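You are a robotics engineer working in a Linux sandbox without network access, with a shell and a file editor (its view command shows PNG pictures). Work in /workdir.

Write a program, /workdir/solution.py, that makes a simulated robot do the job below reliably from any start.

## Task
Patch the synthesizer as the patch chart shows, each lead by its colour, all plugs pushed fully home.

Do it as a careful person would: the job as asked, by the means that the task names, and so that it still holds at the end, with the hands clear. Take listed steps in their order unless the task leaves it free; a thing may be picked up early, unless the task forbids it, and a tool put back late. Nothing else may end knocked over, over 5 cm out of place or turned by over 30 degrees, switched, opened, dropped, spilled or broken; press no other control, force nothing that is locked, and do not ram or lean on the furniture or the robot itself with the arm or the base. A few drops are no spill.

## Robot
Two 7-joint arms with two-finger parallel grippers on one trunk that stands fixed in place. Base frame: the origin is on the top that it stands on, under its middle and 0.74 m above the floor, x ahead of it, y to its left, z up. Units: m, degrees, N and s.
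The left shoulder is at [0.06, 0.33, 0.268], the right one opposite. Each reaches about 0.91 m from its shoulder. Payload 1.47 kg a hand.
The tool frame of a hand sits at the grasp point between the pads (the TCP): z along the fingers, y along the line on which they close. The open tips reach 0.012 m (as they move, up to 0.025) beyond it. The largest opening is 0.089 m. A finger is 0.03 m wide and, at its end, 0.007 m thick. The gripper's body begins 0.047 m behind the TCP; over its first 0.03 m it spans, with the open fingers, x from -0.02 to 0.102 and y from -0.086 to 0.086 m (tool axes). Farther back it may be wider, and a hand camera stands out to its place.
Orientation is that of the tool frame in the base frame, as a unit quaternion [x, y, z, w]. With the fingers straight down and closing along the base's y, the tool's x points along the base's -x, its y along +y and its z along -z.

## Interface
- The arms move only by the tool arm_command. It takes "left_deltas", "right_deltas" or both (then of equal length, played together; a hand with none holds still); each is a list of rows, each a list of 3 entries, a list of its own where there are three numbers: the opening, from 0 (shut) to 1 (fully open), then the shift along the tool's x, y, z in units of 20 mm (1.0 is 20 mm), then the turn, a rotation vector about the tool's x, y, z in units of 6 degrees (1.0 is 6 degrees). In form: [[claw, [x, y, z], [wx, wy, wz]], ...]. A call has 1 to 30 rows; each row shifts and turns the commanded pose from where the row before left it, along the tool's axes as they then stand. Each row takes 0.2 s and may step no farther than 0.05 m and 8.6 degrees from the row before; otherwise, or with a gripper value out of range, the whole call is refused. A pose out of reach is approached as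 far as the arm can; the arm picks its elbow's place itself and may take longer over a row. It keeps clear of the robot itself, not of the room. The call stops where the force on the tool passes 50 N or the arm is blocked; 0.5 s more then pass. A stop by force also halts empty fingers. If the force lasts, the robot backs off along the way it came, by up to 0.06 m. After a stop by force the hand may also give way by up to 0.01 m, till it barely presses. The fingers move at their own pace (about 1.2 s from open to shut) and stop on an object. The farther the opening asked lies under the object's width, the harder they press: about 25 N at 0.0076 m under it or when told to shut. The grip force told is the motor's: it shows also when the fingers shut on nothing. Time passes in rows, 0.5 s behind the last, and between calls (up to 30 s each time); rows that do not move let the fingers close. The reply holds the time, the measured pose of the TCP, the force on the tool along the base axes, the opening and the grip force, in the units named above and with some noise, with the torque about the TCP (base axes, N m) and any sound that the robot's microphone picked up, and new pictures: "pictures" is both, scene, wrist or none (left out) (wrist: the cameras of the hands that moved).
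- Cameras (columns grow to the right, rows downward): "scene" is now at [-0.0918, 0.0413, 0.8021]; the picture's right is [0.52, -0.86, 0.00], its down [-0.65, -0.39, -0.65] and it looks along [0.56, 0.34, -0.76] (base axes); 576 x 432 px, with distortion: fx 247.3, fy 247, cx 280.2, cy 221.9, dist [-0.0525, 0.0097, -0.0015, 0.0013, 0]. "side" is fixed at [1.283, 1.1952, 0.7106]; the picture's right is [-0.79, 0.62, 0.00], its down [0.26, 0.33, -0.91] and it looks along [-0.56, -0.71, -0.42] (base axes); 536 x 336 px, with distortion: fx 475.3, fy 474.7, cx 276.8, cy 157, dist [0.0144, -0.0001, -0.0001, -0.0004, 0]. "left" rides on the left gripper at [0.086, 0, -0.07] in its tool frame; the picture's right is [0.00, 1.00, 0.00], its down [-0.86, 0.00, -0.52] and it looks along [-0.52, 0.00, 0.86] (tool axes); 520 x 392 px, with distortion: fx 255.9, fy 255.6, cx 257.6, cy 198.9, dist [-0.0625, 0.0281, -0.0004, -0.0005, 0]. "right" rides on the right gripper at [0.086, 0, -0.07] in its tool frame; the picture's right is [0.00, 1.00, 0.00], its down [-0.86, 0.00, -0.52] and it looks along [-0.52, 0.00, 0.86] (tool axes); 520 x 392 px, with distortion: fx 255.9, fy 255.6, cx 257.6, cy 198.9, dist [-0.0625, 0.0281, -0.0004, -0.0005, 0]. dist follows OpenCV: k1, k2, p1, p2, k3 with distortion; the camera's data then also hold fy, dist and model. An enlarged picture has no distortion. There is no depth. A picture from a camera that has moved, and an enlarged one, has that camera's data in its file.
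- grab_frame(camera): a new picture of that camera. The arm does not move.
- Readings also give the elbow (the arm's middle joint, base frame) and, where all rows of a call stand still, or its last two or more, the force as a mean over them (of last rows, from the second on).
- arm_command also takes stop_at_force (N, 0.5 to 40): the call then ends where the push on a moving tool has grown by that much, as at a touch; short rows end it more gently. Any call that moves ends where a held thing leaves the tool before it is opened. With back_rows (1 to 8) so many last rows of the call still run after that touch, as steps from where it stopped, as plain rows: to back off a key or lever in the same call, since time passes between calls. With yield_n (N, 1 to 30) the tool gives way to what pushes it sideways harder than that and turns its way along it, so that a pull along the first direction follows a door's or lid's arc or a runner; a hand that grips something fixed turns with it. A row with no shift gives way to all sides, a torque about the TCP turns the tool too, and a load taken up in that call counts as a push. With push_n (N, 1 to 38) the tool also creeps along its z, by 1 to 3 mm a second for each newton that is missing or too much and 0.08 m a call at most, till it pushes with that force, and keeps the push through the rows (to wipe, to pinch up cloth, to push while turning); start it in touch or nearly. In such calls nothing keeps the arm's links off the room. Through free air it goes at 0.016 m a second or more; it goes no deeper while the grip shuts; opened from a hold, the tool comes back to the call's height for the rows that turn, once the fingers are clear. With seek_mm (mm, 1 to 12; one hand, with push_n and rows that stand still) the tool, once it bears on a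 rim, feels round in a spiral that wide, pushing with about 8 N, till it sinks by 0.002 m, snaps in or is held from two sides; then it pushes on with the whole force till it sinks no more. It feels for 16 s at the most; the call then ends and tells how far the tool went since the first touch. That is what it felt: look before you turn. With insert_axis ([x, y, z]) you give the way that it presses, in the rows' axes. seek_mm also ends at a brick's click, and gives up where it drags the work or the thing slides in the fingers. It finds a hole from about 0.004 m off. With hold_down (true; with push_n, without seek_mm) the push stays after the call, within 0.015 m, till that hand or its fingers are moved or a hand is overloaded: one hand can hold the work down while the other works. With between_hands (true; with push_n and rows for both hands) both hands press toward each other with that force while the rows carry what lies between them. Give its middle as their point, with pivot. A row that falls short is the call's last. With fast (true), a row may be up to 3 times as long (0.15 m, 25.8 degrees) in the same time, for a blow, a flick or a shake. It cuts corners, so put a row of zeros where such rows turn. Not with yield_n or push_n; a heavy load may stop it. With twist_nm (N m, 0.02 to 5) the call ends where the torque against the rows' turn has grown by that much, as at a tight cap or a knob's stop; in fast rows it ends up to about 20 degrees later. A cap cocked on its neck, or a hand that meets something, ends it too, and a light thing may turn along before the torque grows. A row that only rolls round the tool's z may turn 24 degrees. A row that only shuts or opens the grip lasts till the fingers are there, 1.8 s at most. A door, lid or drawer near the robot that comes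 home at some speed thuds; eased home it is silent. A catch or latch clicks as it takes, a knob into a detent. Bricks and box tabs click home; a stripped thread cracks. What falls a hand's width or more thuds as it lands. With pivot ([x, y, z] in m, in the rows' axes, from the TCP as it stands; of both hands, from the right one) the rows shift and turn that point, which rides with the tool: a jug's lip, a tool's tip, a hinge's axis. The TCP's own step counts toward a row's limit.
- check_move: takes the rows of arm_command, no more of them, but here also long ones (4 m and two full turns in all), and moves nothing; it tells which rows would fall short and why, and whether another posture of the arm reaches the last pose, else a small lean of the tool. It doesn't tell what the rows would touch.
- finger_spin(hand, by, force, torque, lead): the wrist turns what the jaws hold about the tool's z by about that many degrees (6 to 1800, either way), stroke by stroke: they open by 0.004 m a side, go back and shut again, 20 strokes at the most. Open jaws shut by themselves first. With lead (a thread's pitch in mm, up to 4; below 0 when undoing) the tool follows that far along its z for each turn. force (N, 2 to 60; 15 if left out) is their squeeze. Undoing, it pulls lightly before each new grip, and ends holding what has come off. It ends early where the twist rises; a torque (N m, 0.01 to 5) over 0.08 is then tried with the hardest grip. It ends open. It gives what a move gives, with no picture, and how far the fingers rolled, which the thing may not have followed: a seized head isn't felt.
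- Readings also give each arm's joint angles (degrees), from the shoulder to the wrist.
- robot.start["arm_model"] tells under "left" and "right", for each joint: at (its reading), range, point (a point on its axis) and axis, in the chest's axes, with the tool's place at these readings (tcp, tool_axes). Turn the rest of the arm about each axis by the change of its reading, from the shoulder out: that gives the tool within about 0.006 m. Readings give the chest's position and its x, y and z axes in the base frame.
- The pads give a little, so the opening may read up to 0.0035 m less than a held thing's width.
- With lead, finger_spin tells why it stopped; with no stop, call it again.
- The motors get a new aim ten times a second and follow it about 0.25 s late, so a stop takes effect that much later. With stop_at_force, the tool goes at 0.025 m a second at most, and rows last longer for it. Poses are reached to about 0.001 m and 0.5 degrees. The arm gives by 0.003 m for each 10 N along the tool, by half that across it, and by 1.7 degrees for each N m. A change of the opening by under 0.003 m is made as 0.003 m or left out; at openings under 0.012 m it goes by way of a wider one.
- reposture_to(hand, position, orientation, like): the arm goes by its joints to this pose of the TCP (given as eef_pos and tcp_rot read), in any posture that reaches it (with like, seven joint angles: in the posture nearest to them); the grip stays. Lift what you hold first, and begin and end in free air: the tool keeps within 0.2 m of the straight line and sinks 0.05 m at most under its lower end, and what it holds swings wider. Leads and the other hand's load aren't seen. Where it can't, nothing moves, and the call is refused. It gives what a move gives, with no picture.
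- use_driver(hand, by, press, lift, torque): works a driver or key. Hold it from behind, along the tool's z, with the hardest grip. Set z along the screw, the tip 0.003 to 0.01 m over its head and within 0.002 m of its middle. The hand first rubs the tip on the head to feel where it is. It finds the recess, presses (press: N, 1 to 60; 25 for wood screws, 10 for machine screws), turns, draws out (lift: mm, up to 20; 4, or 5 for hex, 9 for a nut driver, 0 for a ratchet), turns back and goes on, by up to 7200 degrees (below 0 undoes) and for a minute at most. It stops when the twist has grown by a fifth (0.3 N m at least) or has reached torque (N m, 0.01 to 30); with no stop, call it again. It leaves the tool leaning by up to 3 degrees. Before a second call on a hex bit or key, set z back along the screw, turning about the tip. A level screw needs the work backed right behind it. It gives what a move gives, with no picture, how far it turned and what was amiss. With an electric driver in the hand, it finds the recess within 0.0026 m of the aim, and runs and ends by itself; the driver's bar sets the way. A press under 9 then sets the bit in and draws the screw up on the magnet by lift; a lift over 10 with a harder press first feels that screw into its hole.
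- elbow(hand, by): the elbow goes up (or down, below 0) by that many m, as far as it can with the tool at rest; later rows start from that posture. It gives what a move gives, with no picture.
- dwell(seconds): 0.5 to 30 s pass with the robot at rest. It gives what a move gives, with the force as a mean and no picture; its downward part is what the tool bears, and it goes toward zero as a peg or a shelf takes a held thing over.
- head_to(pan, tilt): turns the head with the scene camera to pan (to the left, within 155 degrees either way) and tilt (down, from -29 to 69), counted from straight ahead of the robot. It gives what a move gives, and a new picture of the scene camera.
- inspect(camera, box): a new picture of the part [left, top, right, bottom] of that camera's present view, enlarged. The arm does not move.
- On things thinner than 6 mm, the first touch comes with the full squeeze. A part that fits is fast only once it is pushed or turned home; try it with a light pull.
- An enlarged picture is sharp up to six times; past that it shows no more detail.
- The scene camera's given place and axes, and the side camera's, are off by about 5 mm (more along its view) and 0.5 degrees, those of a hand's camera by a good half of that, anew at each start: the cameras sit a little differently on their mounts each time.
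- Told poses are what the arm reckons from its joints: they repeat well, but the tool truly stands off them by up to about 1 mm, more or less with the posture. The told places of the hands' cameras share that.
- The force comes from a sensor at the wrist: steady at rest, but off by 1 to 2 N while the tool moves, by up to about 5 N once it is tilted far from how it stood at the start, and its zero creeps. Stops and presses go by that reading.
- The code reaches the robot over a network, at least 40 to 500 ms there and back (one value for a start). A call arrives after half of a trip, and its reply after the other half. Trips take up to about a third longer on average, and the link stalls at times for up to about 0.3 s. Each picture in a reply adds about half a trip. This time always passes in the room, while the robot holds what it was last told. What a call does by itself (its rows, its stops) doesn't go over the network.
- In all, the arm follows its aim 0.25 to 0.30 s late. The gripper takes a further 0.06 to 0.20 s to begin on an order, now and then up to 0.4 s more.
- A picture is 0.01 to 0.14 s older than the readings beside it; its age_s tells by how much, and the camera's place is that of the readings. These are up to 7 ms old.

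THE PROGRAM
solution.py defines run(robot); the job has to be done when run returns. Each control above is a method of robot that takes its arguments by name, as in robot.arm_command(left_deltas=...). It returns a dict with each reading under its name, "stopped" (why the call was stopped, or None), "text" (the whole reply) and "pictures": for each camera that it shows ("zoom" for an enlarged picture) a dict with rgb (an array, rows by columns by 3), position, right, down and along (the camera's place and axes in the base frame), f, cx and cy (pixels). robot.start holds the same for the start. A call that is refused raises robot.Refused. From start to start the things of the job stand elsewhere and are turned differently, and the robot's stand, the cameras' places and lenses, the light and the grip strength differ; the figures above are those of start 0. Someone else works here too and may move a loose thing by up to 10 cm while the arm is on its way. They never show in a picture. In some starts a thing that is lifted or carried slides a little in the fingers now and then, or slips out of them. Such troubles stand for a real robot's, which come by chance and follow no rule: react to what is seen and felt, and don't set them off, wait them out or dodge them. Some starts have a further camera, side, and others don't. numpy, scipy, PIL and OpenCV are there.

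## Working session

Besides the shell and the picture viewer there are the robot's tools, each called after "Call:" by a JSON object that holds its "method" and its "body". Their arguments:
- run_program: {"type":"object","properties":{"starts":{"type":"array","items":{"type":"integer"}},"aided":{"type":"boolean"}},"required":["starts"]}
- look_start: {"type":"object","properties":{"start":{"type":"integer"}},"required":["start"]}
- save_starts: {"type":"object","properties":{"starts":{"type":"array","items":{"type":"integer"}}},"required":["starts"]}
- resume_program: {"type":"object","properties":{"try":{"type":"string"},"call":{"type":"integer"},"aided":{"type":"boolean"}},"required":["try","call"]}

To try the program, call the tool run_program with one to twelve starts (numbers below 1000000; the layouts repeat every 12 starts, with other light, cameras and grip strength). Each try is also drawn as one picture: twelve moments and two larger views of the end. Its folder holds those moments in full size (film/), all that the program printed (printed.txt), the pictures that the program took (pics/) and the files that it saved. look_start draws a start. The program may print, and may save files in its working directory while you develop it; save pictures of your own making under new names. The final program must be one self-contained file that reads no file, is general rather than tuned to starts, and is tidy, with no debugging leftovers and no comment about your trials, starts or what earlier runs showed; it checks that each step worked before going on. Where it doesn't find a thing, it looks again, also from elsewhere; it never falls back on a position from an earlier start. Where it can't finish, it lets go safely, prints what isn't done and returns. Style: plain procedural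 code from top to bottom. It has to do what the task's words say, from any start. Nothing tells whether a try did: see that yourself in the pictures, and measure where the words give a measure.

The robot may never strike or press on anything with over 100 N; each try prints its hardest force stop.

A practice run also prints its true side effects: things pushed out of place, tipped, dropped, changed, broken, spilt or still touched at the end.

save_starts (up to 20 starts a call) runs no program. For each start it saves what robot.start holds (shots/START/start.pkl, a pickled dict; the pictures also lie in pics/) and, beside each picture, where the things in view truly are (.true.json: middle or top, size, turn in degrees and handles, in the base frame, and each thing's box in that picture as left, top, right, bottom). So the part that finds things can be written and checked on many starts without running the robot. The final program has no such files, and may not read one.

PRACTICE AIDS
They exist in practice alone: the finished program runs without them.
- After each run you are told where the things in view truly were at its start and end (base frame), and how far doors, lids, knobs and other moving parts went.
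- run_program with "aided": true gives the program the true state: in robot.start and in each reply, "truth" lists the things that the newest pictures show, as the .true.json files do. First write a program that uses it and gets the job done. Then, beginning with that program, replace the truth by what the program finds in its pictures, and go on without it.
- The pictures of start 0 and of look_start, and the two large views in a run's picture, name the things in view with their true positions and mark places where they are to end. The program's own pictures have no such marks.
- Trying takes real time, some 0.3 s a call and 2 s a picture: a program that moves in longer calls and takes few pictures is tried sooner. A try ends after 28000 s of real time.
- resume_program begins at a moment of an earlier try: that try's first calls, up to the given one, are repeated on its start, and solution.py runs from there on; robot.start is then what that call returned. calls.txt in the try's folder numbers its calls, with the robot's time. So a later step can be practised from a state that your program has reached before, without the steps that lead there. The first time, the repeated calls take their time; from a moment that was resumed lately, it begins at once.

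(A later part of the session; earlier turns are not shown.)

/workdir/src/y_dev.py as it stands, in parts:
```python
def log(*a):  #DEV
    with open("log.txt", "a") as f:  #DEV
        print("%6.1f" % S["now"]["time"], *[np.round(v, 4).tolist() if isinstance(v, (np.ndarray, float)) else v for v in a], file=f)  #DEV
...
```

Call:
{"method": "run_program", "body": {"starts": [108,109,110,111,112,113,114,115], "aided": true}}

```text
start 108: the program ran to its end; ended at 479 s after 427 calls; force stops 0; side effects: none; picture: runs/014_start108/film.png
truly, at the start (base frame, m): red patch lead middle [0.441, 0.655, 0.003]; red patch plug middle [0.497, 0.558, 0.007], turned -8.0 degrees; red patch plug middle [0.464, 0.545, 0.007], turned -150.0 degrees; yellow patch lead middle [0.617, -0.027, 0.015]; yellow patch plug middle [0.638, -0.137, 0.019], turned -7.0 degrees; yellow patch plug middle [0.602, -0.138, 0.019], turned -167.0 degrees; blue patch lead middle [0.612, 0.293, 0.015]; blue patch plug middle [0.632, 0.183, 0.019], turned -14.0 degrees; blue patch plug middle [0.596, 0.182, 0.019], turned -145.0 degrees; green patch lead middle [0.536, 0.292, 0.015]; green patch plug middle [0.557, 0.181, 0.019], turned -13.0 degrees; green patch plug middle [0.521, 0.18, 0.019], turned -160.0 degrees; orange patch lead middle [0.2, 0.58, 0.003]; orange patch plug middle [0.239, 0.475, 0.007], turned 2.0 degrees; orange patch plug middle [0.204, 0.468, 0.007], turned -157.0 degrees; purple patch lead middle [0.542, -0.028, 0.015]
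truly, at the end (base frame, m): red patch lead middle [0.441, 0.655, 0.003]; red patch plug middle [0.497, 0.558, 0.007], turned -8.0 degrees; red patch plug middle [0.464, 0.545, 0.007], turned -150.0 degrees; yellow patch lead middle [0.621, -0.027, 0.015]; yellow patch plug middle [0.636, -0.137, 0.019], turned -170.0 degrees; yellow patch plug middle [0.601, -0.138, 0.019], turned -169.0 degrees; blue patch lead middle [0.561, -0.009, 0.029]; blue patch plug middle [0.453, -0.023, 0.048], turned 95.0 degrees; blue patch plug middle [0.452, 0.011, 0.048], turned -92.0 degrees; green patch lead middle [0.547, 0.078, 0.041]; green patch plug middle [0.451, 0.045, 0.048], turned 93.0 degrees; green patch plug middle [0.449, 0.113, 0.048], turned -88.0 degrees; orange patch lead middle [0.2, 0.58, 0.003]; orange patch plug middle [0.239, 0.475, 0.007], turned 2.0 degrees; orange patch plug middle [0.204, 0.468, 0.007], turned -157.0 degrees; purple patch lead middle [0.492, 0.225, 0.021]
[3, 4, 5, 7, 9]

start 109: the program ran to its end; ended at 502 s after 448 calls; force stops 0; side effects: none; picture: runs/014_start109/film.png
truly, at the start (base frame, m): red patch lead middle [0.369, 0.52, 0.003]; red patch plug middle [0.444, 0.437, 0.007], turned 4.0 degrees; red patch plug middle [0.414, 0.417, 0.007], turned -138.0 degrees; yellow patch lead middle [0.613, -0.108, 0.015]; yellow patch plug middle [0.64, -0.217, 0.019], turned -4.0 degrees; yellow patch plug middle [0.604, -0.22, 0.019], turned -164.0 degrees; blue patch lead middle [0.588, 0.212, 0.015]; blue patch plug middle [0.615, 0.102, 0.019], turned -11.0 degrees; blue patch plug middle [0.579, 0.099, 0.019], turned -142.0 degrees; green patch lead middle [0.513, 0.206, 0.015]; green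 patch plug middle [0.54, 0.096, 0.019], turned -9.0 degrees; green patch plug middle [0.504, 0.093, 0.019], turned -157.0 degrees; orange patch lead middle [0.188, 0.472, 0.003]; orange patch plug middle [0.236, 0.371, 0.007], turned 8.0 degrees; orange patch plug middle [0.202, 0.361, 0.007], turned -152.0 degrees; purple patch lead middle [0.538, -0.114, 0.015]
truly, at the end (base frame, m): red patch lead middle [0.369, 0.52, 0.003]; red patch plug middle [0.444, 0.437, 0.007], turned 4.0 degrees; red patch plug middle [0.414, 0.417, 0.007], turned -138.0 degrees; yellow patch lead middle [0.614, -0.108, 0.015]; yellow patch plug middle [0.638, -0.217, 0.019], turned -158.0 degrees; yellow patch plug middle [0.603, -0.22, 0.019], turned -100.0 degrees; blue patch lead middle [0.555, -0.094, 0.029]; blue patch plug middle [0.449, -0.115, 0.048], turned 96.0 degrees; blue patch plug middle [0.445, -0.081, 0.048], turned 112.0 degrees; green patch lead middle [0.538, -0.006, 0.041]; green patch plug middle [0.442, -0.047, 0.048], turned 96.0 degrees; green patch plug middle [0.436, 0.021, 0.048], turned -85.0 degrees; orange patch lead middle [0.188, 0.472, 0.003]; orange patch plug middle [0.236, 0.371, 0.007], turned 8.0 degrees; orange patch plug middle [0.202, 0.361, 0.007], turned -152.0 degrees; purple patch lead middle [0.554, 0.166, 0.023]
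[3, 4, 5, 7, 11]

start 110: the program ran to its end; ended at 476 s after 414 calls; force stops 0; side effects: none; picture: runs/014_start110/film.png
truly, at the start (base frame, m): red patch lead middle [0.396, 0.498, 0.003]; red patch plug middle [0.449, 0.399, 0.007], turned -10.0 degrees; red patch plug middle [0.415, 0.387, 0.007], turned -153.0 degrees; yellow patch lead middle [0.61, -0.153, 0.015]; yellow patch plug middle [0.625, -0.264, 0.019], turned -10.0 degrees; yellow patch plug middle [0.589, -0.263, 0.019], turned -170.0 degrees; blue patch lead middle [0.62, 0.167, 0.015]; blue patch plug middle [0.635, 0.056, 0.019], turned -17.0 degrees; blue patch plug middle [0.599, 0.057, 0.019], turned -148.0 degrees; green patch lead middle [0.545, 0.169, 0.015]; green patch plug middle [0.56, 0.058, 0.019], turned -16.0 degrees; green patch plug middle [0.524, 0.059, 0.019], turned -163.0 degrees; orange patch lead middle [0.23, 0.513, 0.003]; orange patch plug middle [0.23, 0.401, 0.007], turned -18.0 degrees; orange patch plug middle [0.195, 0.407, 0.007], turned -177.0 degrees; purple patch lead middle [0.535, -0.151, 0.015]
truly, at the end (base frame, m): red patch lead middle [0.396, 0.498, 0.003]; red patch plug middle [0.449, 0.399, 0.007], turned -10.0 degrees; red patch plug middle [0.415, 0.387, 0.007], turned -153.0 degrees; yellow patch lead middle [0.61, -0.153, 0.015]; yellow patch plug middle [0.624, -0.264, 0.019], turned -174.0 degrees; yellow patch plug middle [0.588, -0.263, 0.019], turned -165.0 degrees; blue patch lead middle [0.555, -0.135, 0.029]; blue patch plug middle [0.446, -0.143, 0.048], turned -95.0 degrees; blue patch plug middle [0.448, -0.109, 0.048], turned -95.0 degrees; green patch lead middle [0.544, -0.046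, 0.039]; green patch plug middle [0.449, -0.075, 0.048], turned -93.0 degrees; green patch plug middle [0.451, -0.007, 0.048], turned -92.0 degrees; orange patch lead middle [0.23, 0.513, 0.003]; orange patch plug middle [0.23, 0.401, 0.007], turned -18.0 degrees; orange patch plug middle [0.195, 0.407, 0.007], turned -177.0 degrees; purple patch lead middle [0.59, 0.126, 0.022]
[3, 4, 5, 7, 11]

start 111: the program ran to its end; ended at 559 s after 441 calls; force stops 0; side effects: none; picture: runs/014_start111/film.png
truly, at the start (base frame, m): red patch lead middle [0.432, 0.657, 0.003]; red patch plug middle [0.475, 0.553, 0.007], turned -16.0 degrees; red patch plug middle [0.44, 0.545, 0.007], turned -158.0 degrees; yellow patch lead middle [0.612, -0.03, 0.015]; yellow patch plug middle [0.624, -0.141, 0.019], turned -11.0 degrees; yellow patch plug middle [0.588, -0.139, 0.019], turned -172.0 degrees; blue patch lead middle [0.63, 0.29, 0.015]; blue patch plug middle [0.642, 0.178, 0.019], turned -18.0 degrees; blue patch plug middle [0.606, 0.18, 0.019], turned -150.0 degrees; green patch lead middle [0.555, 0.294, 0.015]; green patch plug middle [0.567, 0.182, 0.019], turned -17.0 degrees; green patch plug middle [0.531, 0.184, 0.019], turned -164.0 degrees; orange patch lead middle [0.221, 0.636, 0.003]; orange patch plug middle [0.276, 0.538, 0.007], turned 11.0 degrees; orange patch plug middle [0.242, 0.526, 0.007], turned -148.0 degrees; purple patch lead middle [0.537, -0.026, 0.015]
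truly, at the end (base frame, m): red patch lead middle [0.432, 0.657, 0.003]; red patch plug middle [0.475, 0.553, 0.007], turned -16.0 degrees; red patch plug middle [0.44, 0.545, 0.007], turned -158.0 degrees; yellow patch lead middle [0.614, -0.03, 0.015]; yellow patch plug middle [0.622, -0.141, 0.019], turned -142.0 degrees; yellow patch plug middle [0.586, -0.139, 0.019], turned -32.0 degrees; blue patch lead middle [0.549, 0.0, 0.03]; blue patch plug middle [0.44, -0.012, 0.048], turned 91.0 degrees; blue patch plug middle [0.442, 0.022, 0.048], turned -109.0 degrees; green patch lead middle [0.55, 0.072, 0.04]; green patch plug middle [0.444, 0.056, 0.048], turned 90.0 degrees; green patch plug middle [0.445, 0.124, 0.048], turned -92.0 degrees; orange patch lead middle [0.221, 0.636, 0.003]; orange patch plug middle [0.276, 0.538, 0.007], turned 11.0 degrees; orange patch plug middle [0.242, 0.526, 0.007], turned -148.0 degrees; purple patch lead middle [0.562, 0.214, 0.036]
[3, 4, 5, 7, 9]

start 112: the program ran to its end; ended at 597 s after 427 calls; force stops 0; side effects: none; picture: runs/014_start112/film.png
truly, at the start (base frame, m): red patch lead middle [0.525, 0.478, 0.003]; red patch plug middle [0.49, 0.372, 0.007], turned -56.0 degrees; red patch plug middle [0.458, 0.388, 0.007], turned 161.0 degrees; yellow patch lead middle [0.614, -0.194, 0.015]; yellow patch plug middle [0.637, -0.304, 0.019], turned -6.0 degrees; yellow patch plug middle [0.601, -0.306, 0.019], turned -166.0 degrees; blue patch lead middle [0.601, 0.126, 0.015]; blue patch plug middle [0.624, 0.016, 0.019], turned -13.0 degrees; blue patch plug middle [0.588, 0.014, 0.019], turned -144.0 degrees; green patch lead middle [0.526, 0.123, 0.015]; green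 patch plug middle [0.549, 0.012, 0.019], turned -12.0 degrees; green patch plug middle [0.513, 0.011, 0.019], turned -159.0 degrees; orange patch lead middle [0.371, 0.464, 0.003]; orange patch plug middle [0.341, 0.356, 0.007], turned -34.0 degrees; orange patch plug middle [0.308, 0.371, 0.007], turned 167.0 degrees; purple patch lead middle [0.539, -0.197, 0.015]
truly, at the end (base frame, m): red patch lead middle [0.525, 0.478, 0.003]; red patch plug middle [0.49, 0.372, 0.007], turned -56.0 degrees; red patch plug middle [0.458, 0.388, 0.007], turned 161.0 degrees; yellow patch lead middle [0.616, -0.194, 0.015]; yellow patch plug middle [0.635, -0.305, 0.019], turned -155.0 degrees; yellow patch plug middle [0.602, -0.306, 0.019], turned -21.0 degrees; blue patch lead middle [0.557, -0.167, 0.029]; blue patch plug middle [0.45, -0.195, 0.048], turned 94.0 degrees; blue patch plug middle [0.448, -0.161, 0.048], turned -134.0 degrees; green patch lead middle [0.536, -0.088, 0.038]; green patch plug middle [0.446, -0.127, 0.048], turned 94.0 degrees; green patch plug middle [0.443, -0.059, 0.048], turned -87.0 degrees; orange patch lead middle [0.371, 0.464, 0.003]; orange patch plug middle [0.341, 0.356, 0.007], turned -34.0 degrees; orange patch plug middle [0.308, 0.371, 0.007], turned 167.0 degrees; purple patch lead middle [0.568, 0.001, 0.023]
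[3, 4, 5, 7, 9]

start 113: the program ran to its end; ended at 495 s after 450 calls; force stops 1, the hardest at 79 N; side effects: none; picture: runs/014_start113/film.png
truly, at the start (base frame, m): red patch lead middle [0.466, 0.69, 0.003]; red patch plug middle [0.475, 0.578, 0.007], turned -24.0 degrees; red patch plug middle [0.439, 0.581, 0.007], turned -177.0 degrees; yellow patch lead middle [0.595, -0.026, 0.015]; yellow patch plug middle [0.611, -0.137, 0.019], turned -9.0 degrees; yellow patch plug middle [0.575, -0.136, 0.019], turned -170.0 degrees; blue patch lead middle [0.602, 0.295, 0.015]; blue patch plug middle [0.618, 0.183, 0.019], turned -17.0 degrees; blue patch plug middle [0.582, 0.184, 0.019], turned -148.0 degrees; green patch lead middle [0.527, 0.296, 0.015]; green patch plug middle [0.543, 0.185, 0.019], turned -15.0 degrees; green patch plug middle [0.507, 0.186, 0.019], turned -162.0 degrees; orange patch lead middle [0.218, 0.63, 0.003]; orange patch plug middle [0.271, 0.531, 0.007], turned 10.0 degrees; orange patch plug middle [0.237, 0.519, 0.007], turned -149.0 degrees; purple patch lead middle [0.52, -0.024, 0.015]
truly, at the end (base frame, m): red patch lead middle [0.466, 0.69, 0.003]; red patch plug middle [0.475, 0.578, 0.007], turned -24.0 degrees; red patch plug middle [0.439, 0.581, 0.007], turned -177.0 degrees; yellow patch lead middle [0.601, -0.026, 0.015]; yellow patch plug middle [0.612, -0.137, 0.019], turned -121.0 degrees; yellow patch plug middle [0.577, -0.136, 0.019], turned -23.0 degrees; blue patch lead middle [0.527, 0.019, 0.031]; blue patch plug middle [0.421, -0.012, 0.048], turned -83.0 degrees; blue patch plug middle [0.417, 0.022, 0.048], turned 100.0 degrees; green patch lead middle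 [0.508, 0.093, 0.042]; green patch plug middle [0.41, 0.055, 0.048], turned -95.0 degrees; green patch plug middle [0.401, 0.123, 0.048], turned -82.0 degrees; orange patch lead middle [0.218, 0.63, 0.003]; orange patch plug middle [0.271, 0.531, 0.007], turned 10.0 degrees; orange patch plug middle [0.237, 0.519, 0.007], turned -149.0 degrees; purple patch lead middle [0.504, 0.215, 0.035]
[3, 4, 5, 7, 9]

start 114: the program ran to its end; ended at 491 s after 437 calls; force stops 0; side effects: none; picture: runs/014_start114/film.png
truly, at the start (base frame, m): red patch lead middle [0.468, 0.65, 0.003]; red patch plug middle [0.501, 0.542, 0.007], turned -21.0 degrees; red patch plug middle [0.465, 0.538, 0.007], turned -164.0 degrees; yellow patch lead middle [0.602, -0.012, 0.015]; yellow patch plug middle [0.621, -0.123, 0.019], turned -8.0 degrees; yellow patch plug middle [0.585, -0.123, 0.019], turned -168.0 degrees; blue patch lead middle [0.599, 0.308, 0.015]; blue patch plug middle [0.618, 0.197, 0.019], turned -15.0 degrees; blue patch plug middle [0.582, 0.197, 0.019], turned -146.0 degrees; green patch lead middle [0.524, 0.308, 0.015]; green patch plug middle [0.543, 0.197, 0.019], turned -13.0 degrees; green patch plug middle [0.507, 0.196, 0.019], turned -161.0 degrees; orange patch lead middle [0.268, 0.627, 0.003]; orange patch plug middle [0.293, 0.517, 0.007], turned -5.0 degrees; orange patch plug middle [0.257, 0.515, 0.007], turned -164.0 degrees; purple patch lead middle [0.527, -0.013, 0.015]
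truly, at the end (base frame, m): red patch lead middle [0.468, 0.65, 0.003]; red patch plug middle [0.501, 0.542, 0.007], turned -21.0 degrees; red patch plug middle [0.465, 0.538, 0.007], turned -164.0 degrees; yellow patch lead middle [0.625, -0.01, 0.014]; yellow patch plug middle [0.622, -0.119, 0.019], turned 166.0 degrees; yellow patch plug middle [0.584, -0.117, 0.019], turned 165.0 degrees; blue patch lead middle [0.54, 0.013, 0.031]; blue patch plug middle [0.431, -0.007, 0.048], turned 92.0 degrees; blue patch plug middle [0.432, 0.027, 0.048], turned -94.0 degrees; green patch lead middle [0.526, 0.094, 0.039]; green patch plug middle [0.431, 0.061, 0.048], turned 92.0 degrees; green patch plug middle [0.431, 0.129, 0.048], turned -90.0 degrees; orange patch lead middle [0.268, 0.627, 0.003]; orange patch plug middle [0.293, 0.517, 0.007], turned -5.0 degrees; orange patch plug middle [0.257, 0.515, 0.007], turned -164.0 degrees; purple patch lead middle [0.535, 0.227, 0.035]
[3, 4, 5, 7, 9]

start 115: the program ran to its end; ended at 481 s after 432 calls; force stops 0; side effects: none; picture: runs/014_start115/film.png
truly, at the start (base frame, m): red patch lead middle [0.416, 0.591, 0.005]; red patch plug middle [0.433, 0.479, 0.007], turned -180.0 degrees; red patch plug middle [0.399, 0.481, 0.007], turned 177.0 degrees; yellow patch lead middle [0.609, -0.14, 0.015]; yellow patch plug middle [0.627, -0.251, 0.019], turned -8.0 degrees; yellow patch plug middle [0.591, -0.251, 0.019], turned -169.0 degrees; blue patch lead middle [0.611, 0.18, 0.015]; blue patch plug middle [0.628, 0.069, 0.019], turned -15.0 degrees; blue patch plug middle [0.592, 0.069, 0.019], turned -147.0 degrees; green patch lead middle [0.536, 0.18, 0.015]; green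 patch plug middle [0.553, 0.069, 0.019], turned -14.0 degrees; green patch plug middle [0.517, 0.069, 0.019], turned -161.0 degrees; orange patch lead middle [0.369, 0.511, 0.003]; orange patch plug middle [0.349, 0.401, 0.007], turned -32.0 degrees; orange patch plug middle [0.314, 0.412, 0.007], turned -61.0 degrees; purple patch lead middle [0.534, -0.14, 0.015]
truly, at the end (base frame, m): red patch lead middle [0.416, 0.591, 0.005]; red patch plug middle [0.433, 0.479, 0.007], turned -180.0 degrees; red patch plug middle [0.399, 0.481, 0.007], turned 177.0 degrees; yellow patch lead middle [0.611, -0.14, 0.015]; yellow patch plug middle [0.625, -0.251, 0.019], turned -165.0 degrees; yellow patch plug middle [0.59, -0.251, 0.019], turned -170.0 degrees; blue patch lead middle [0.553, -0.125, 0.029]; blue patch plug middle [0.445, -0.133, 0.048], turned -91.0 degrees; blue patch plug middle [0.445, -0.099, 0.048], turned -93.0 degrees; green patch lead middle [0.553, -0.043, 0.033]; green patch plug middle [0.445, -0.065, 0.048], turned -92.0 degrees; green patch plug middle [0.446, 0.003, 0.048], turned -91.0 degrees; orange patch lead middle [0.369, 0.511, 0.003]; orange patch plug middle [0.349, 0.401, 0.007], turned -32.0 degrees; orange patch plug middle [0.314, 0.412, 0.007], turned -61.0 degrees; purple patch lead middle [0.585, 0.147, 0.022]
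[3, 4, 5, 7, 11]
```

```bash
cd /workdir && cat > w/rep.py <<'EOF'
import sys,re,glob,numpy as np
run=int(sys.argv[1]); starts=sys.argv[2].split(',') if len(sys.argv)>2 else [d.split('start')[1] for d in sorted(glob.glob(f'runs/{run:03d}_start*'))]
num=lambda s:[float(v) for v in re.findall(r'-?\d+\.?\d*(?:e-?\d+)?',s)]
for s in starts:
    print('==',s); line=''; peak=0
    for l in open(f'runs/{run:03d}_start{s}/log.txt'):
        t,key,*rest=l.split(None,2); r=rest[0].strip() if rest else ''
        if key=='JOB':
            if line: print(line)
            w=r.split(); line='%4.0f %s %s%s'%(float(t),w[0][:3],w[1][0],w[2]); peak=0; held=0
        elif key=='aim': n=num(r); line+=' z%.1f p%.0f%s'%(n[2]*1e3,n[4],' CR'*('crowded' in r))
        elif key=='rest': n=num(r); line+='/%.1f'%n[4]
        elif key=='held': n=num(r); line+=' h(%.1f %.1f %.1f)'%(n[0],n[2],n[3])
        elif key=='HOLE': n=num(r.split('depth')[1]); line+=' H%.1f(%.1f %.1f)'%(n[0],n[2],n[3])
        elif key=='SEEK': n=num(r); line+=' SEEK%.1f(%.1f %.1f)'%(n[1],n[2],n[3])
        elif key=='push': peak=max(peak,num(r)[1])
        elif key=='PUSHED': n=num(r); line+=' %s%.1f pk%.0f'%('snap' if 'True' in r else 'NOSNAP',n[0],peak); peak=0
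        elif key=='SEAT': n=num(r); line+=' seat%.1f%s'%(n[2],'' if n[4]>0.8 else '(m%.1f)'%n[4])
        elif key in('SETBACK','SYNTH','NOTE'): line+=' !'+key[:3]+' '+r[:70]
        elif key[0]=='#' and 'stopped' in r and 'as much as was asked' not in r and 'sank' not in r: line+=' !STOP'+key
    print(line)
EOF
python3 w/rep.py 14; grep -h "offset" runs/014*/log.txt | awk '{print $3,$4,$5,$6}' | tr '\n' ' '
```

```text
== 108
  35 gre l5 z18.5 p-2/-0.7 h(-5.3 20.1 0.3) h(-4.0 20.1 0.1) H7.9(0.2 0.8) snap1.7 pk17 seat0.5
 133 gre l7 z18.2 p-3/-1.1 h(-4.3 20.1 1.1) h(-5.1 20.1 1.6) H3.0(0.4 1.2) SEEK12.1(0.4 1.5) snap-2.2 pk26 seat-1.8
 214 blu l3 z20.6 p-0/-1.3 h(-4.8 20.6 0.6) h(-4.0 20.6 0.9) H0.0(-0.1 0.3) SEEK17.5(-1.1 4.2) snap-0.3 pk14 seat-0.2
 306 blu l4 z17.6 p-3/-1.4 h(-5.1 19.7 0.8) h(-4.7 19.7 0.6) H7.1(0.0 -0.4) snap-0.3 pk17 seat-0.8
 383 pur l9 z19.3 p-3/-0.7 h(-4.9 20.8 0.7) h(-3.7 20.8 0.8) H1.5(-0.0 1.0) SEEK11.1(0.3 1.6) snap-1.3 pk20 seat-2.1
== 109
  33 gre l5 z19.7 p-1/-1.8 h(-4.9 19.1 1.0) h(-4.2 19.0 0.7) H8.2(0.2 1.0) snap0.9 pk11 seat-0.1
 128 gre l7 z19.9 p-1/-1.5 h(-4.6 18.8 0.7) h(-4.2 18.8 1.2) H8.9(-0.3 0.5) snap-0.4 pk18 seat-0.3
 212 blu l3 z20.1 p-1/-1.6 h(-4.5 20.1 1.4) h(-3.7 20.1 1.1) H1.4(0.3 -0.3) SEEK10.8(-0.2 -1.2) snap-0.7 pk21 seat-1.1
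 313 blu l4 z20.1 p-2/-2.1 h(-5.1 19.5 0.8) h(-5.2 19.4 1.2) H0.5(-0.0 0.6) SEEK13.7(-1.5 3.9) snap-1.4 pk20 seat-0.7
 396 pur r11 z21.0 p-2/-3.2 h(-5.1 19.8 2.5) h(-4.4 19.8 2.8) H3.3(0.4 0.8) SEEK12.6(1.3 0.4) snap-9.4 pk27 seat5.6(m0.4)
== 110
  32 gre l5 z18.0 p-3/-1.2 h(-4.1 20.3 0.8) h(-4.2 20.3 0.7) H1.7(0.2 1.1) SEEK16.3(-0.4 2.0) snap0.1 pk26 seat-1.4
 129 gre l7 z18.6 p-2 CR/-0.9 h(-4.3 21.6 0.5) h(-5.3 21.6 0.8) H8.7(-0.2 0.1) snap0.9 pk18 seat-0.2
 209 blu l3 z17.9 p-3/-1.1 h(-5.3 18.9 0.9) h(-5.9 18.9 1.3) H2.6(-0.0 -0.3) SEEK17.2(-0.9 -2.6) snap-0.0 pk16 seat-0.0
 308 blu l4 z17.2 p-3/-1.1 h(-4.9 20.1 0.4) h(-5.4 20.1 0.2) H-1.0(-0.6 0.7) SEEK10.7(-1.6 4.2) snap1.2 pk16 seat0.4
 384 pur r11 z18.5 p-3/-2.1 h(-5.3 19.6 1.6) h(-5.8 19.6 2.0) H7.5(0.3 0.9) snap0.2 pk12 seat-1.2
== 111
  38 gre l5 z20.4 p-2/-1.6 h(-4.9 19.9 1.2) h(-4.5 19.9 1.4) H1.9(0.4 1.2) SEEK11.2(0.6 2.1) NOSNAP-3.6 pk29 seat-3.7 !SYN MOVED (array([ 0.43299661, -0.11518719,  0.        ]), -4.0) (array([ 
 149 gre l7 z18.8 p-2/-1.6 h(-4.7 19.8 1.4) h(-4.7 19.8 1.9) H6.9(0.0 1.1) snap0.0 pk22 seat-0.9
 243 blu l3 z19.5 p-2/-1.6 h(-5.8 19.5 1.1) h(-5.0 19.5 1.4) H0.3(-0.2 0.8) SEEK17.5(-1.7 3.3) snap-1.2 pk14 seat-0.9
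 347 blu l4 z18.0 p-3/-1.6 h(-4.6 19.6 1.7) h(-4.7 19.5 1.8) H6.3(0.2 -0.5) snap-4.3 pk23 seat-3.1
 445 pur l9 z19.9 p-1/-1.5 h(-5.3 20.4 1.6) h(-4.5 20.3 1.7) H2.6(0.1 1.3) SEEK11.8(-0.2 2.0) NOSNAP-3.2 pk27 seat-3.2 !SYN MOVED (array([ 0.4330809 , -0.11252506,  0.        ]), -2.0) (array([ 
== 112
  38 gre l5 z17.3 p-3/-1.0 h(-5.0 19.5 0.9) h(-5.2 19.5 1.0) H6.9(-0.4 0.4) snap2.1 pk11 seat0.2
 155 gre l7 z19.3 p-1/-0.7 h(-5.2 20.2 0.6) h(-5.3 20.2 1.1) H6.2(-0.3 1.0) snap1.2 pk11 seat-0.2
 250 blu l3 z16.7 p-4/-1.1 h(-5.6 20.1 0.9) h(-6.1 20.1 3.2) H1.3(-0.1 -0.3) SEEK11.1(-1.1 -1.3) snap-1.2 pk17 seat-1.5
 368 blu l4 z17.5 p-3/-1.3 h(-4.9 19.9 0.7) h(-4.7 19.8 1.6) H-0.1(0.5 0.1) SEEK11.9(-0.0 4.0) snap-0.4 pk16 seat-0.3
 468 pur r9 z17.8 p-3/-1.5 h(-5.5 20.1 1.1) h(-4.9 20.1 1.8) H1.8(0.1 0.8) SEEK11.7(-0.8 1.4) snap-4.9 pk26 seat-4.0
== 113
  31 gre l5 z18.8 p-3/-2.0 h(-5.5 19.7 1.8) h(-6.1 19.6 2.3) H7.7(0.0 0.3) snap-0.1 pk23 seat-1.0
 129 gre l7 z19.0 p-2/-1.8 h(-4.6 19.6 1.1) h(-5.5 19.6 1.1) H6.9(-0.2 0.5) snap0.7 pk12 seat-0.6
 205 blu l3 z19.4 p-3/-2.0 h(-6.1 20.5 1.7) h(-6.4 20.4 2.1) H7.2(-0.1 -0.8) !STOP#260 NOSNAP-12.0 pk27 seat2.4(m0.4) !SYN MOVED (array([ 0.43091547, -0.11351587,  0.        ]), 7.0) (array([ 0
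 303 blu l4 z20.0 p-2/-2.0 h(-5.5 19.4 1.6) h(-7.2 19.4 2.2) H1.3(-0.1 0.8) SEEK11.3(-0.7 -0.2) NOSNAP-5.2 pk28 seat-0.5
 393 pur l9 z19.2 p-3/-2.1 h(-5.3 19.8 1.5) h(-5.7 19.7 2.0) H2.0(-0.5 0.7) SEEK12.3(-0.5 1.5) NOSNAP-3.2 pk27 seat-2.1 !SYN MOVED (array([ 0.4345576, -0.1110904,  0.       ]), 9.0) (array([ 0.42
== 114
  31 gre l5 z18.9 p-2/-1.8 h(-5.0 19.8 1.9) h(-4.6 19.8 1.5) H7.5(-0.2 1.3) snap1.2 pk13 seat-0.8
 124 gre l7 z19.2 p-2/-1.3 h(-4.9 20.1 0.9) h(-4.3 20.1 1.7) H3.2(-0.5 1.2) SEEK11.8(-0.5 2.0) snap-3.5 pk24 seat-3.3
 207 blu l3 z17.9 p-3/-1.8 h(-4.9 19.6 2.2) h(-4.6 19.5 3.1) H0.6(0.3 0.2) SEEK18.9(0.3 3.2) snap-1.5 pk16 seat-0.8
 303 blu l4 z19.7 p-2/-1.9 h(-3.8 19.4 1.5) h(-3.2 19.4 1.3) H8.0(-0.3 -1.0) snap-6.6 pk33 seat-5.7 !SYN MOVED (array([ 0.42511407, -0.10810572,  0.        ]), -1.0) (array([ 
 392 pur l9 z19.6 p-2/-2.0 h(-4.8 19.5 2.1) h(-4.1 19.5 1.8) H6.0(0.1 0.7) snap1.9 pk20 seat-1.4
== 115
  31 gre l5 z18.9 p-2/-1.2 h(-4.0 20.5 0.8) h(-3.4 20.4 1.3) H8.9(-0.1 0.3) snap0.3 pk18 seat-0.7
 126 gre l7 z18.4 p-4 CR/-1.2 h(-4.3 22.7 1.0) h(-4.9 22.7 1.7) H2.3(-0.4 1.4) SEEK17.3(-0.1 0.7) snap-0.2 pk20 seat-0.2
 206 blu l3 z16.8 p-4/-1.3 h(-6.1 20.2 0.6) h(-5.8 20.2 1.4) H7.8(-0.3 -1.0) snap-3.8 pk25 seat-2.5
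 307 blu l4 z19.0 p-5/-1.5 h(-4.5 19.4 0.7) h(-5.1 19.4 1.2) H-0.9(0.8 -0.2) SEEK17.6(-0.3 4.6) snap0.7 pk17 seat-0.2
 382 pur r11 z20.0 p-2/-1.9 h(-5.5 20.2 2.4) h(-6.3 20.2 2.3) H6.9(-0.1 0.8) snap-1.3 pk19 seat-1.5
left None   left [0.0012, 0.0027, 0.0062] right [-0.0057, -0.0005, -0.0016] left [0.0008, 0.0031, 0.0033] right None   right None   right None   left [-0.0016, -0.0015, 0.0014] right [0.0015, -0.0003, -0.0004] left None   left [0.0025, 0.0033, 0.0037] right [-0.0009, -0.0014, -0.0006] left [0.0016, 0.0007, -0.0007] right [-0.0014, 0.0006, 0.0018] left [-0.0022, 0.0001, -0.0102] right [-0.0025, -0.0027, 0.0083] left None   left [0.0006, 0.0028, -0.0003] right [-0.002, 0.0009, 0.0028] left [0.0005, 0.0037, 0.0012] right [-0.0008, 0.0006, -0.0033] 
```

```bash
cd /workdir && f(){ sed -n "/$2/,/$3/p" runs/014_start$1/log.txt | grep -v "#[0-9]* arm . .*0.0[0-9]*  $" | cut -c1-200 | sed 's/\[[-0-9]*, [-0-9]*, [-0-9]*, [-0-9]*, [-0-9]*, [-0-9]*, [-0-9]*\]//' | awk '{ if ($2=="push") {gsub(/[\[\],]/,""); printf "%.1f:%.0f(%.1f %.1f|%.0f %.0f|%.0f) ", $3,$4,$5,$6,$7,$8,$9} else print "\n" $0 }'; echo; }; f 113 "HOLE 3" "SEAT 3"; f 111 "HOLE 5" "SEAT 5"; f 112 "HOLE 5" "SEAT 5"; f 109 "HOLE 11" "SEAT 11"
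```

```text
 254.8 HOLE 3 left -0.0 0.0 depth 7.195 0.8615 [-0.0873, -0.7675]

 256.6 swing right -0.0246

 260.2    #229 rep R [0.2908, -0.062, 0.19]  F [1.0, -2.2, -1.1] 0.0  

 266.2    #232 arm R [0.3028, -0.0609, 0.0802]  F [0.6, -1.8, -0.7] 0.0 stopped in row 7 (right hand): the force on the tool changed by as much as was asked; the comman

 266.2 BRACE -0.03 [0.0531, -0.1254, 0.0802] [0.6, -1.8, -0.7]
9.2:0(-0.4 -0.7|0 -0|1) 9.8:4(0.2 -0.4|-2 -4|1) 9.8:5(0.4 -0.4|-2 -3|1) 10.4:10(0.1 -0.6|-2 -5|1) 10.6:10(-0.2 -0.5|-3 -5|1) 11.4:12(0.3 -0.6|-3 -6|1) 11.7:11(0.2 -0.6|-2 -4|1) 11.7:14(0.1 -0.6|-3 -5|1) 12.0:16(-0.1 -0.7|-2 -6|0) 12.9:18(-0.2 -0.7|-4 -7|-2) 13.6:18(-0.5 -0.7|-3 -7|-3) 14.1:20(-0.4 -0.7|-4 -6|-4) 14.1:21(-0.4 -0.7|-4 -7|-4) 22.2:8(-1.1 -2.6|0 -2|-6) 22.4:11(-0.8 -2.3|-2 -4|-6) 22.5:14(-0.7 -2.2|-4 -8|-6) 22.7:16(-0.6 -2.2|-4 -9|-5) 23.3:19(-0.3 -2.0|-6 -12|-5) 23.4:20(-0.2 -2.0|-5 -11|-6) 23.8:21(-0.2 -2.0|-4 -11|-6) 24.2:23(-0.3 -2.2|-4 -12|-7) 25.1:23(-0.3 -1.9|-5 -12|-8) 25.7:24(-0.6 -1.8|-5 -12|-9) 26.3:26(-0.8 -1.8|-5 -12|-10) 26.5:26(-0.8 -1.8|-5 -12|-10) 26.7:27(-0.8 -1.8|-5 -11|-10) 32.1:19(-0.9 -1.9|-3 -6|-10) 
 289.8    #260 arm L [0.439, -0.0127, 0.066]  F [-11.0, 8.8, 1.3] 0.0163 stopped in row 1 (right hand): the force on the tool passed its limit at 79 N (the readings ar
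42.0:-12(3.6 -5.8|9 1|1) 
 289.8 PUSHED False -12.0425 -11.6701

 291.4    #261 arm L [0.4392, -0.0127, 0.066]  F [0.3, 0.1, 0.2] 0.0218  ['stops so far: 1, the hardest at 79 N']

 292.9    #262 arm L [0.443, -0.0179, 0.0997]  F [0.4, -0.3, -0.3] 0.0218  ['stops so far: 1, the hardest at 79 N']

 293.7    #263 arm R [0.2885, -0.0601, 0.0796]  F [1.3, -2.0, -0.6] 0.0  ['stops so far: 1, the hardest at 79 N']

 294.9    #264 arm R [0.2887, -0.061, 0.1897]  F [1.1, -2.1, -1.2] 0.0  ['stops so far: 1, the hardest at 79 N']

 295.9    #265 arm L [0.4627, -0.0182, 0.1351]  F [0.2, -0.3, 0.1] 0.0218  ['stops so far: 1, the hardest at 79 N']

 295.9    #266 grab_frame left pic 57

 295.9    #267 inspect left pic 58

 295.9 SEAT 3 [5.2279, 2.4192, -0.0] 0.4444


  94.2 HOLE 5 left -0.0 0.0 depth 1.8774 3.687 [0.4134, 1.2302]

  97.0    #66 arm L [0.4895, 0.0518, 0.0696]  F [1.4, -0.2, 0.8] 0.0141 stopped in row 3 (left hand): it sank and bears again, or is held from two sides; the commanded pos

  97.0 SEEK 5 depth 11.1817 [0.6389, 2.1302] [-0.0473, 0.5278, -0.631] [1.0, -0.2, 0.9]

  99.3 swing right -0.0241

 102.8    #68 rep R [0.311, 0.0124, 0.1902]  F [0.6, -0.5, 0.2] 0.0  

 108.9    #71 arm R [0.3233, 0.0113, 0.0804]  F [-0.3, -0.8, 0.5] 0.0 stopped in row 7 (right hand): the force on the tool changed by as much as was asked; the commanded

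 108.9 BRACE -0.03 [0.1201, -0.1253, 0.0804] [-0.3, -0.8, 0.5]
11.2:4(-0.2 -0.1|-1 -2|0) 11.3:8(-0.4 -0.1|-2 -4|0) 11.5:13(-0.1 -0.1|-5 -7|1) 12.0:12(-0.1 -0.3|-3 -4|0) 17.1:5(-0.7 -0.7|-2 -1|0) 17.4:8(-0.4 -0.3|-3 -4|0) 17.4:9(-0.4 -0.3|-2 -3|1) 17.5:14(-0.2 -0.2|-4 -5|0) 17.5:14(-0.3 -0.4|-2 -4|0) 17.8:17(-0.4 -0.2|-4 -5|0) 18.1:18(-0.4 -0.2|-5 -6|-1) 18.2:20(-0.4 -0.2|-3 -4|-1) 18.3:21(-0.1 -0.2|-3 -5|-2) 19.9:20(-0.3 -0.8|-3 -4|-3) 20.0:22(-0.4 -0.7|-4 -5|-3) 20.6:25(-0.7 -0.7|-4 -5|-4) 21.1:24(-0.6 -0.6|-6 -7|-5) 21.9:25(-0.7 -0.5|-6 -6|-5) 23.5:25(-0.6 -0.7|-6 -6|-7) 23.6:26(-0.7 -0.6|-5 -5|-7) 24.2:27(-0.6 -0.6|-5 -6|-8) 25.1:28(-0.4 -0.7|-5 -6|-9) 25.5:29(-0.5 -0.6|-5 -7|-9) 33.6:14(-1.0 -1.5|-1 1|-10) 
 131.9 PUSHED False -3.5644 14.3527
33.6:8(-1.0 -1.6|-0 3|-10) 33.8:6(-0.8 -1.3|-1 2|-10) 33.9:4(-0.6 -1.1|-1 2|-10) 34.1:2(-0.6 -0.9|-1 2|-10) 
 142.4    #105 grab_frame left pic 24

 142.4    #106 inspect left pic 25

 142.4 SEAT 5 [-0.0475, -3.7413, 0.0089] 1.0


 103.5 HOLE 5 left -0.0 0.0 depth 6.9332 1.8946 [-0.4205, 0.3726]

 105.8 swing right 0.0162

 108.5    #66 rep R [0.3106, -0.1517, 0.1893]  F [-0.3, -0.3, 0.3] 0.0  

 114.9    #69 arm R [0.3209, -0.1514, 0.0802]  F [-1.6, -1.7, 2.1] 0.0 stopped in row 6 (right hand): the force on the tool changed by as much as was asked; the comman

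 114.9 BRACE -0.0 [0.1499, -0.1266, 0.0802] [-1.6, -1.7, 2.1]
8.0:1(-0.3 0.5|-0 -0|-1) 9.2:2(-0.3 0.5|0 -0|-0) 11.2:3(0.0 0.5|0 1|-0) 13.2:3(-0.4 0.8|-1 0|-0) 15.2:3(-0.2 0.3|-2 0|-0) 15.5:5(-0.3 0.4|-1 1|-1) 16.4:6(-0.3 0.8|-1 1|-1) 17.0:8(0.1 0.8|-2 -0|-1) 18.1:10(0.3 0.5|-2 0|-1) 19.0:9(-0.3 0.6|-2 0|-1) 20.5:9(-0.3 0.5|-2 0|-1) 20.6:10(-0.2 0.5|-1 0|-1) 21.5:11(-0.1 0.5|-2 -0|-1) 23.9:9(-0.3 0.5|-1 2|-1) 23.9:10(0.0 0.4|0 2|-1) 25.0:11(0.1 0.5|-1 1|-1) 
 132.9    #86 arm L [0.4682, -0.126, 0.0673]  F [8.9, -0.3, 2.5] 0.0135  ['heard: snap']
27.4:9(-0.6 0.6|-0 2|-1) 27.9:11(-0.1 0.8|-2 1|-1) 
 133.9 PUSHED True 2.0634 10.7203
27.9:6(-0.4 0.7|1 3|-1) 27.7:3(-0.3 0.6|2 4|-1) 27.8:3(-0.2 0.6|2 4|-2) 27.8:3(-0.1 0.7|0 4|-1) 27.8:2(-0.2 0.7|1 4|-2) 
 146.6    #98 grab_frame left pic 23

 146.6    #99 inspect left pic 24

 146.6 SEAT 5 [-0.564, 0.1652, 0.0057] 1.0


 445.1 HOLE 11 right 0.0 0.0 depth 3.3111 3.5364 [0.3532, 0.8459]

 448.6    #394 arm R [0.4673, 0.1581, 0.0705]  F [1.7, 1.6, 0.0] 0.0139 stopped in row 3 (right hand): it sank and bears again, or is held from two sides; the commanded pose

 448.6 SEEK 11 depth 12.5655 [1.2921, 0.4459] [0.2478, -0.0738, 0.0516] [1.2, 1.3, 0.5]

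 449.9 swing left -0.0302

 453.7    #396 rep L [0.2925, 0.1652, 0.1893]  F [0.3, -2.5, 1.5] 0.0  

 459.3    #399 arm L [0.2979, 0.1658, 0.0798]  F [0.0, -2.4, 1.7] 0.0 stopped in row 4 (left hand): the force on the tool changed by as much as was asked; the commande

 459.3 BRACE 0.0 [0.3946, -0.1321, 0.0798] [0.0, -2.4, 1.7]
12.7:3(-0.1 0.2|1 -1|0) 12.8:7(0.1 0.3|3 -3|-0) 12.8:9(-0.1 0.4|4 -2|-0) 13.1:11(0.1 0.1|6 -3|0) 13.5:11(0.1 -0.1|4 -2|-0) 16.5:6(0.2 -0.8|1 0|-0) 19.1:7(0.2 -0.9|2 -1|-0) 19.2:9(0.2 -0.9|4 -2|-0) 19.2:11(0.2 -0.8|4 -3|-1) 19.3:13(0.1 -0.7|4 -4|-1) 19.4:15(0.1 -0.7|5 -4|-1) 20.0:16(0.1 -0.5|5 -5|-2) 20.5:17(0.0 -0.7|6 -6|-4) 20.5:17(0.0 -0.8|4 -5|-3) 22.0:19(0.6 -0.9|6 -6|-5) 22.1:19(0.5 -0.8|5 -6|-5) 22.4:20(0.4 -0.8|5 -5|-6) 22.6:21(0.6 -0.7|6 -6|-6) 23.6:23(0.7 -0.8|6 -6|-8) 24.2:24(0.6 -0.9|7 -7|-10) 24.7:24(0.6 -1.0|7 -7|-11) 26.4:23(0.7 -0.9|6 -6|-11) 26.5:23(0.5 -1.0|6 -5|-10) 26.7:25(0.6 -0.9|6 -6|-11) 27.0:26(0.5 -0.9|6 -6|-11) 28.7:27(0.7 -0.8|6 -6|-12) 29.3:27(0.6 -1.0|6 -6|-12) 
 483.0    #427 arm R [0.4404, 0.1575, 0.0691]  F [13.1, -0.8, -1.4] 0.0139  ['heard: snap']
39.4:12(1.3 -1.4|-1 -1|-13) 
 483.0 PUSHED True -9.4499 12.4945
39.5:7(0.8 -1.4|-4 1|-13) 39.8:8(0.8 -1.1|-1 -0|-13) 39.8:4(0.9 -1.1|-2 1|-13) 39.8:4(0.9 -1.1|-1 -1|-13) 39.8:3(0.9 -1.1|-1 -0|-12) 
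 492.7    #438 grab_frame right pic 93

 492.7    #439 inspect right pic 94

 492.7 SEAT 11 [0.9275, 5.6392, 0.001] 0.3704
```

```bash
cd /workdir && sed -n 255,262p runs/014_start113/calls.txt | cut -c1-400; ls runs/014_start113/film; grep -n "#25[5-9]\|#260" runs/014_start113/log.txt | cut -c1-420; grep -h "swing" runs/014*/log.txt | awk '$4<0.012{print $3,$4}' | sort -k2 -n | tr '\n' ' '
```

```text
255 285.3 s arm_command
256 286.2 s arm_command
257 287.1 s arm_command
258 287.9 s arm_command
259 288.7 s arm_command
260 289.8 s arm_command
261 291.4 s arm_command
262 292.9 s arm_command
00_0s.png
01_26s.png
02_66s.png
03_82s.png
04_105s.png
05_148s.png
06_183s.png
07_239s.png
08_296s.png
09_359s.png
10_478s.png
11_495s.png
452: 285.3    #255 arm L [0.4552, -0.0174, 0.07] [-109, -25, 149, 116, 16, 41, 28] F [24.2, -4.9, -12.3] 0.0141  
454: 286.2    #256 arm L [0.4546, -0.0176, 0.07] [-109, -25, 149, 116, 16, 40, 28] F [26.5, -5.0, -12.0] 0.0141  
456: 287.1    #257 arm L [0.4544, -0.0176, 0.07] [-109, -25, 149, 116, 16, 40, 28] F [26.4, -4.8, -11.8] 0.0141  
458: 287.9    #258 arm L [0.4542, -0.0176, 0.07] [-109, -25, 149, 116, 16, 40, 28] F [27.4, -4.7, -10.6] 0.0141  
460: 288.7    #259 arm L [0.4488, -0.0175, 0.0699] [-108, -24, 149, 116, 16, 41, 29] F [19.3, -2.5, -6.3] 0.0134  
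462: 289.8    #260 arm L [0.439, -0.0127, 0.066] [-107, -24, 149, 117, 16, 43, 30] F [-11.0, 8.8, 1.3] 0.0163 stopped in row 1 (right hand): the force on the tool passed its limit at 79 N (the readings are from after the stop); the commanded pose is now the measured one ['stops so far: 1, the hardest at 79 N', 'stopped in row 1 (right hand): the force on the tool passed its limit at 79 N (the readings are from after 
left -0.0468 left -0.039 left -0.0383 right -0.0369 left -0.0353 right -0.0335 right -0.0321 left -0.0302 right -0.0294 left -0.029 right -0.0276 right -0.0253 right -0.0246 right -0.0241 right -0.0194 right -0.0084 right -0.0073 right -0.004 right -0.0018 right 0.0002 right 0.0034 right 0.0034 right 0.0042 right 0.0055 right 0.0056 right 0.0078 right 0.008 right 0.008 right 0.0083 right 0.0104 right 0.0112 
```

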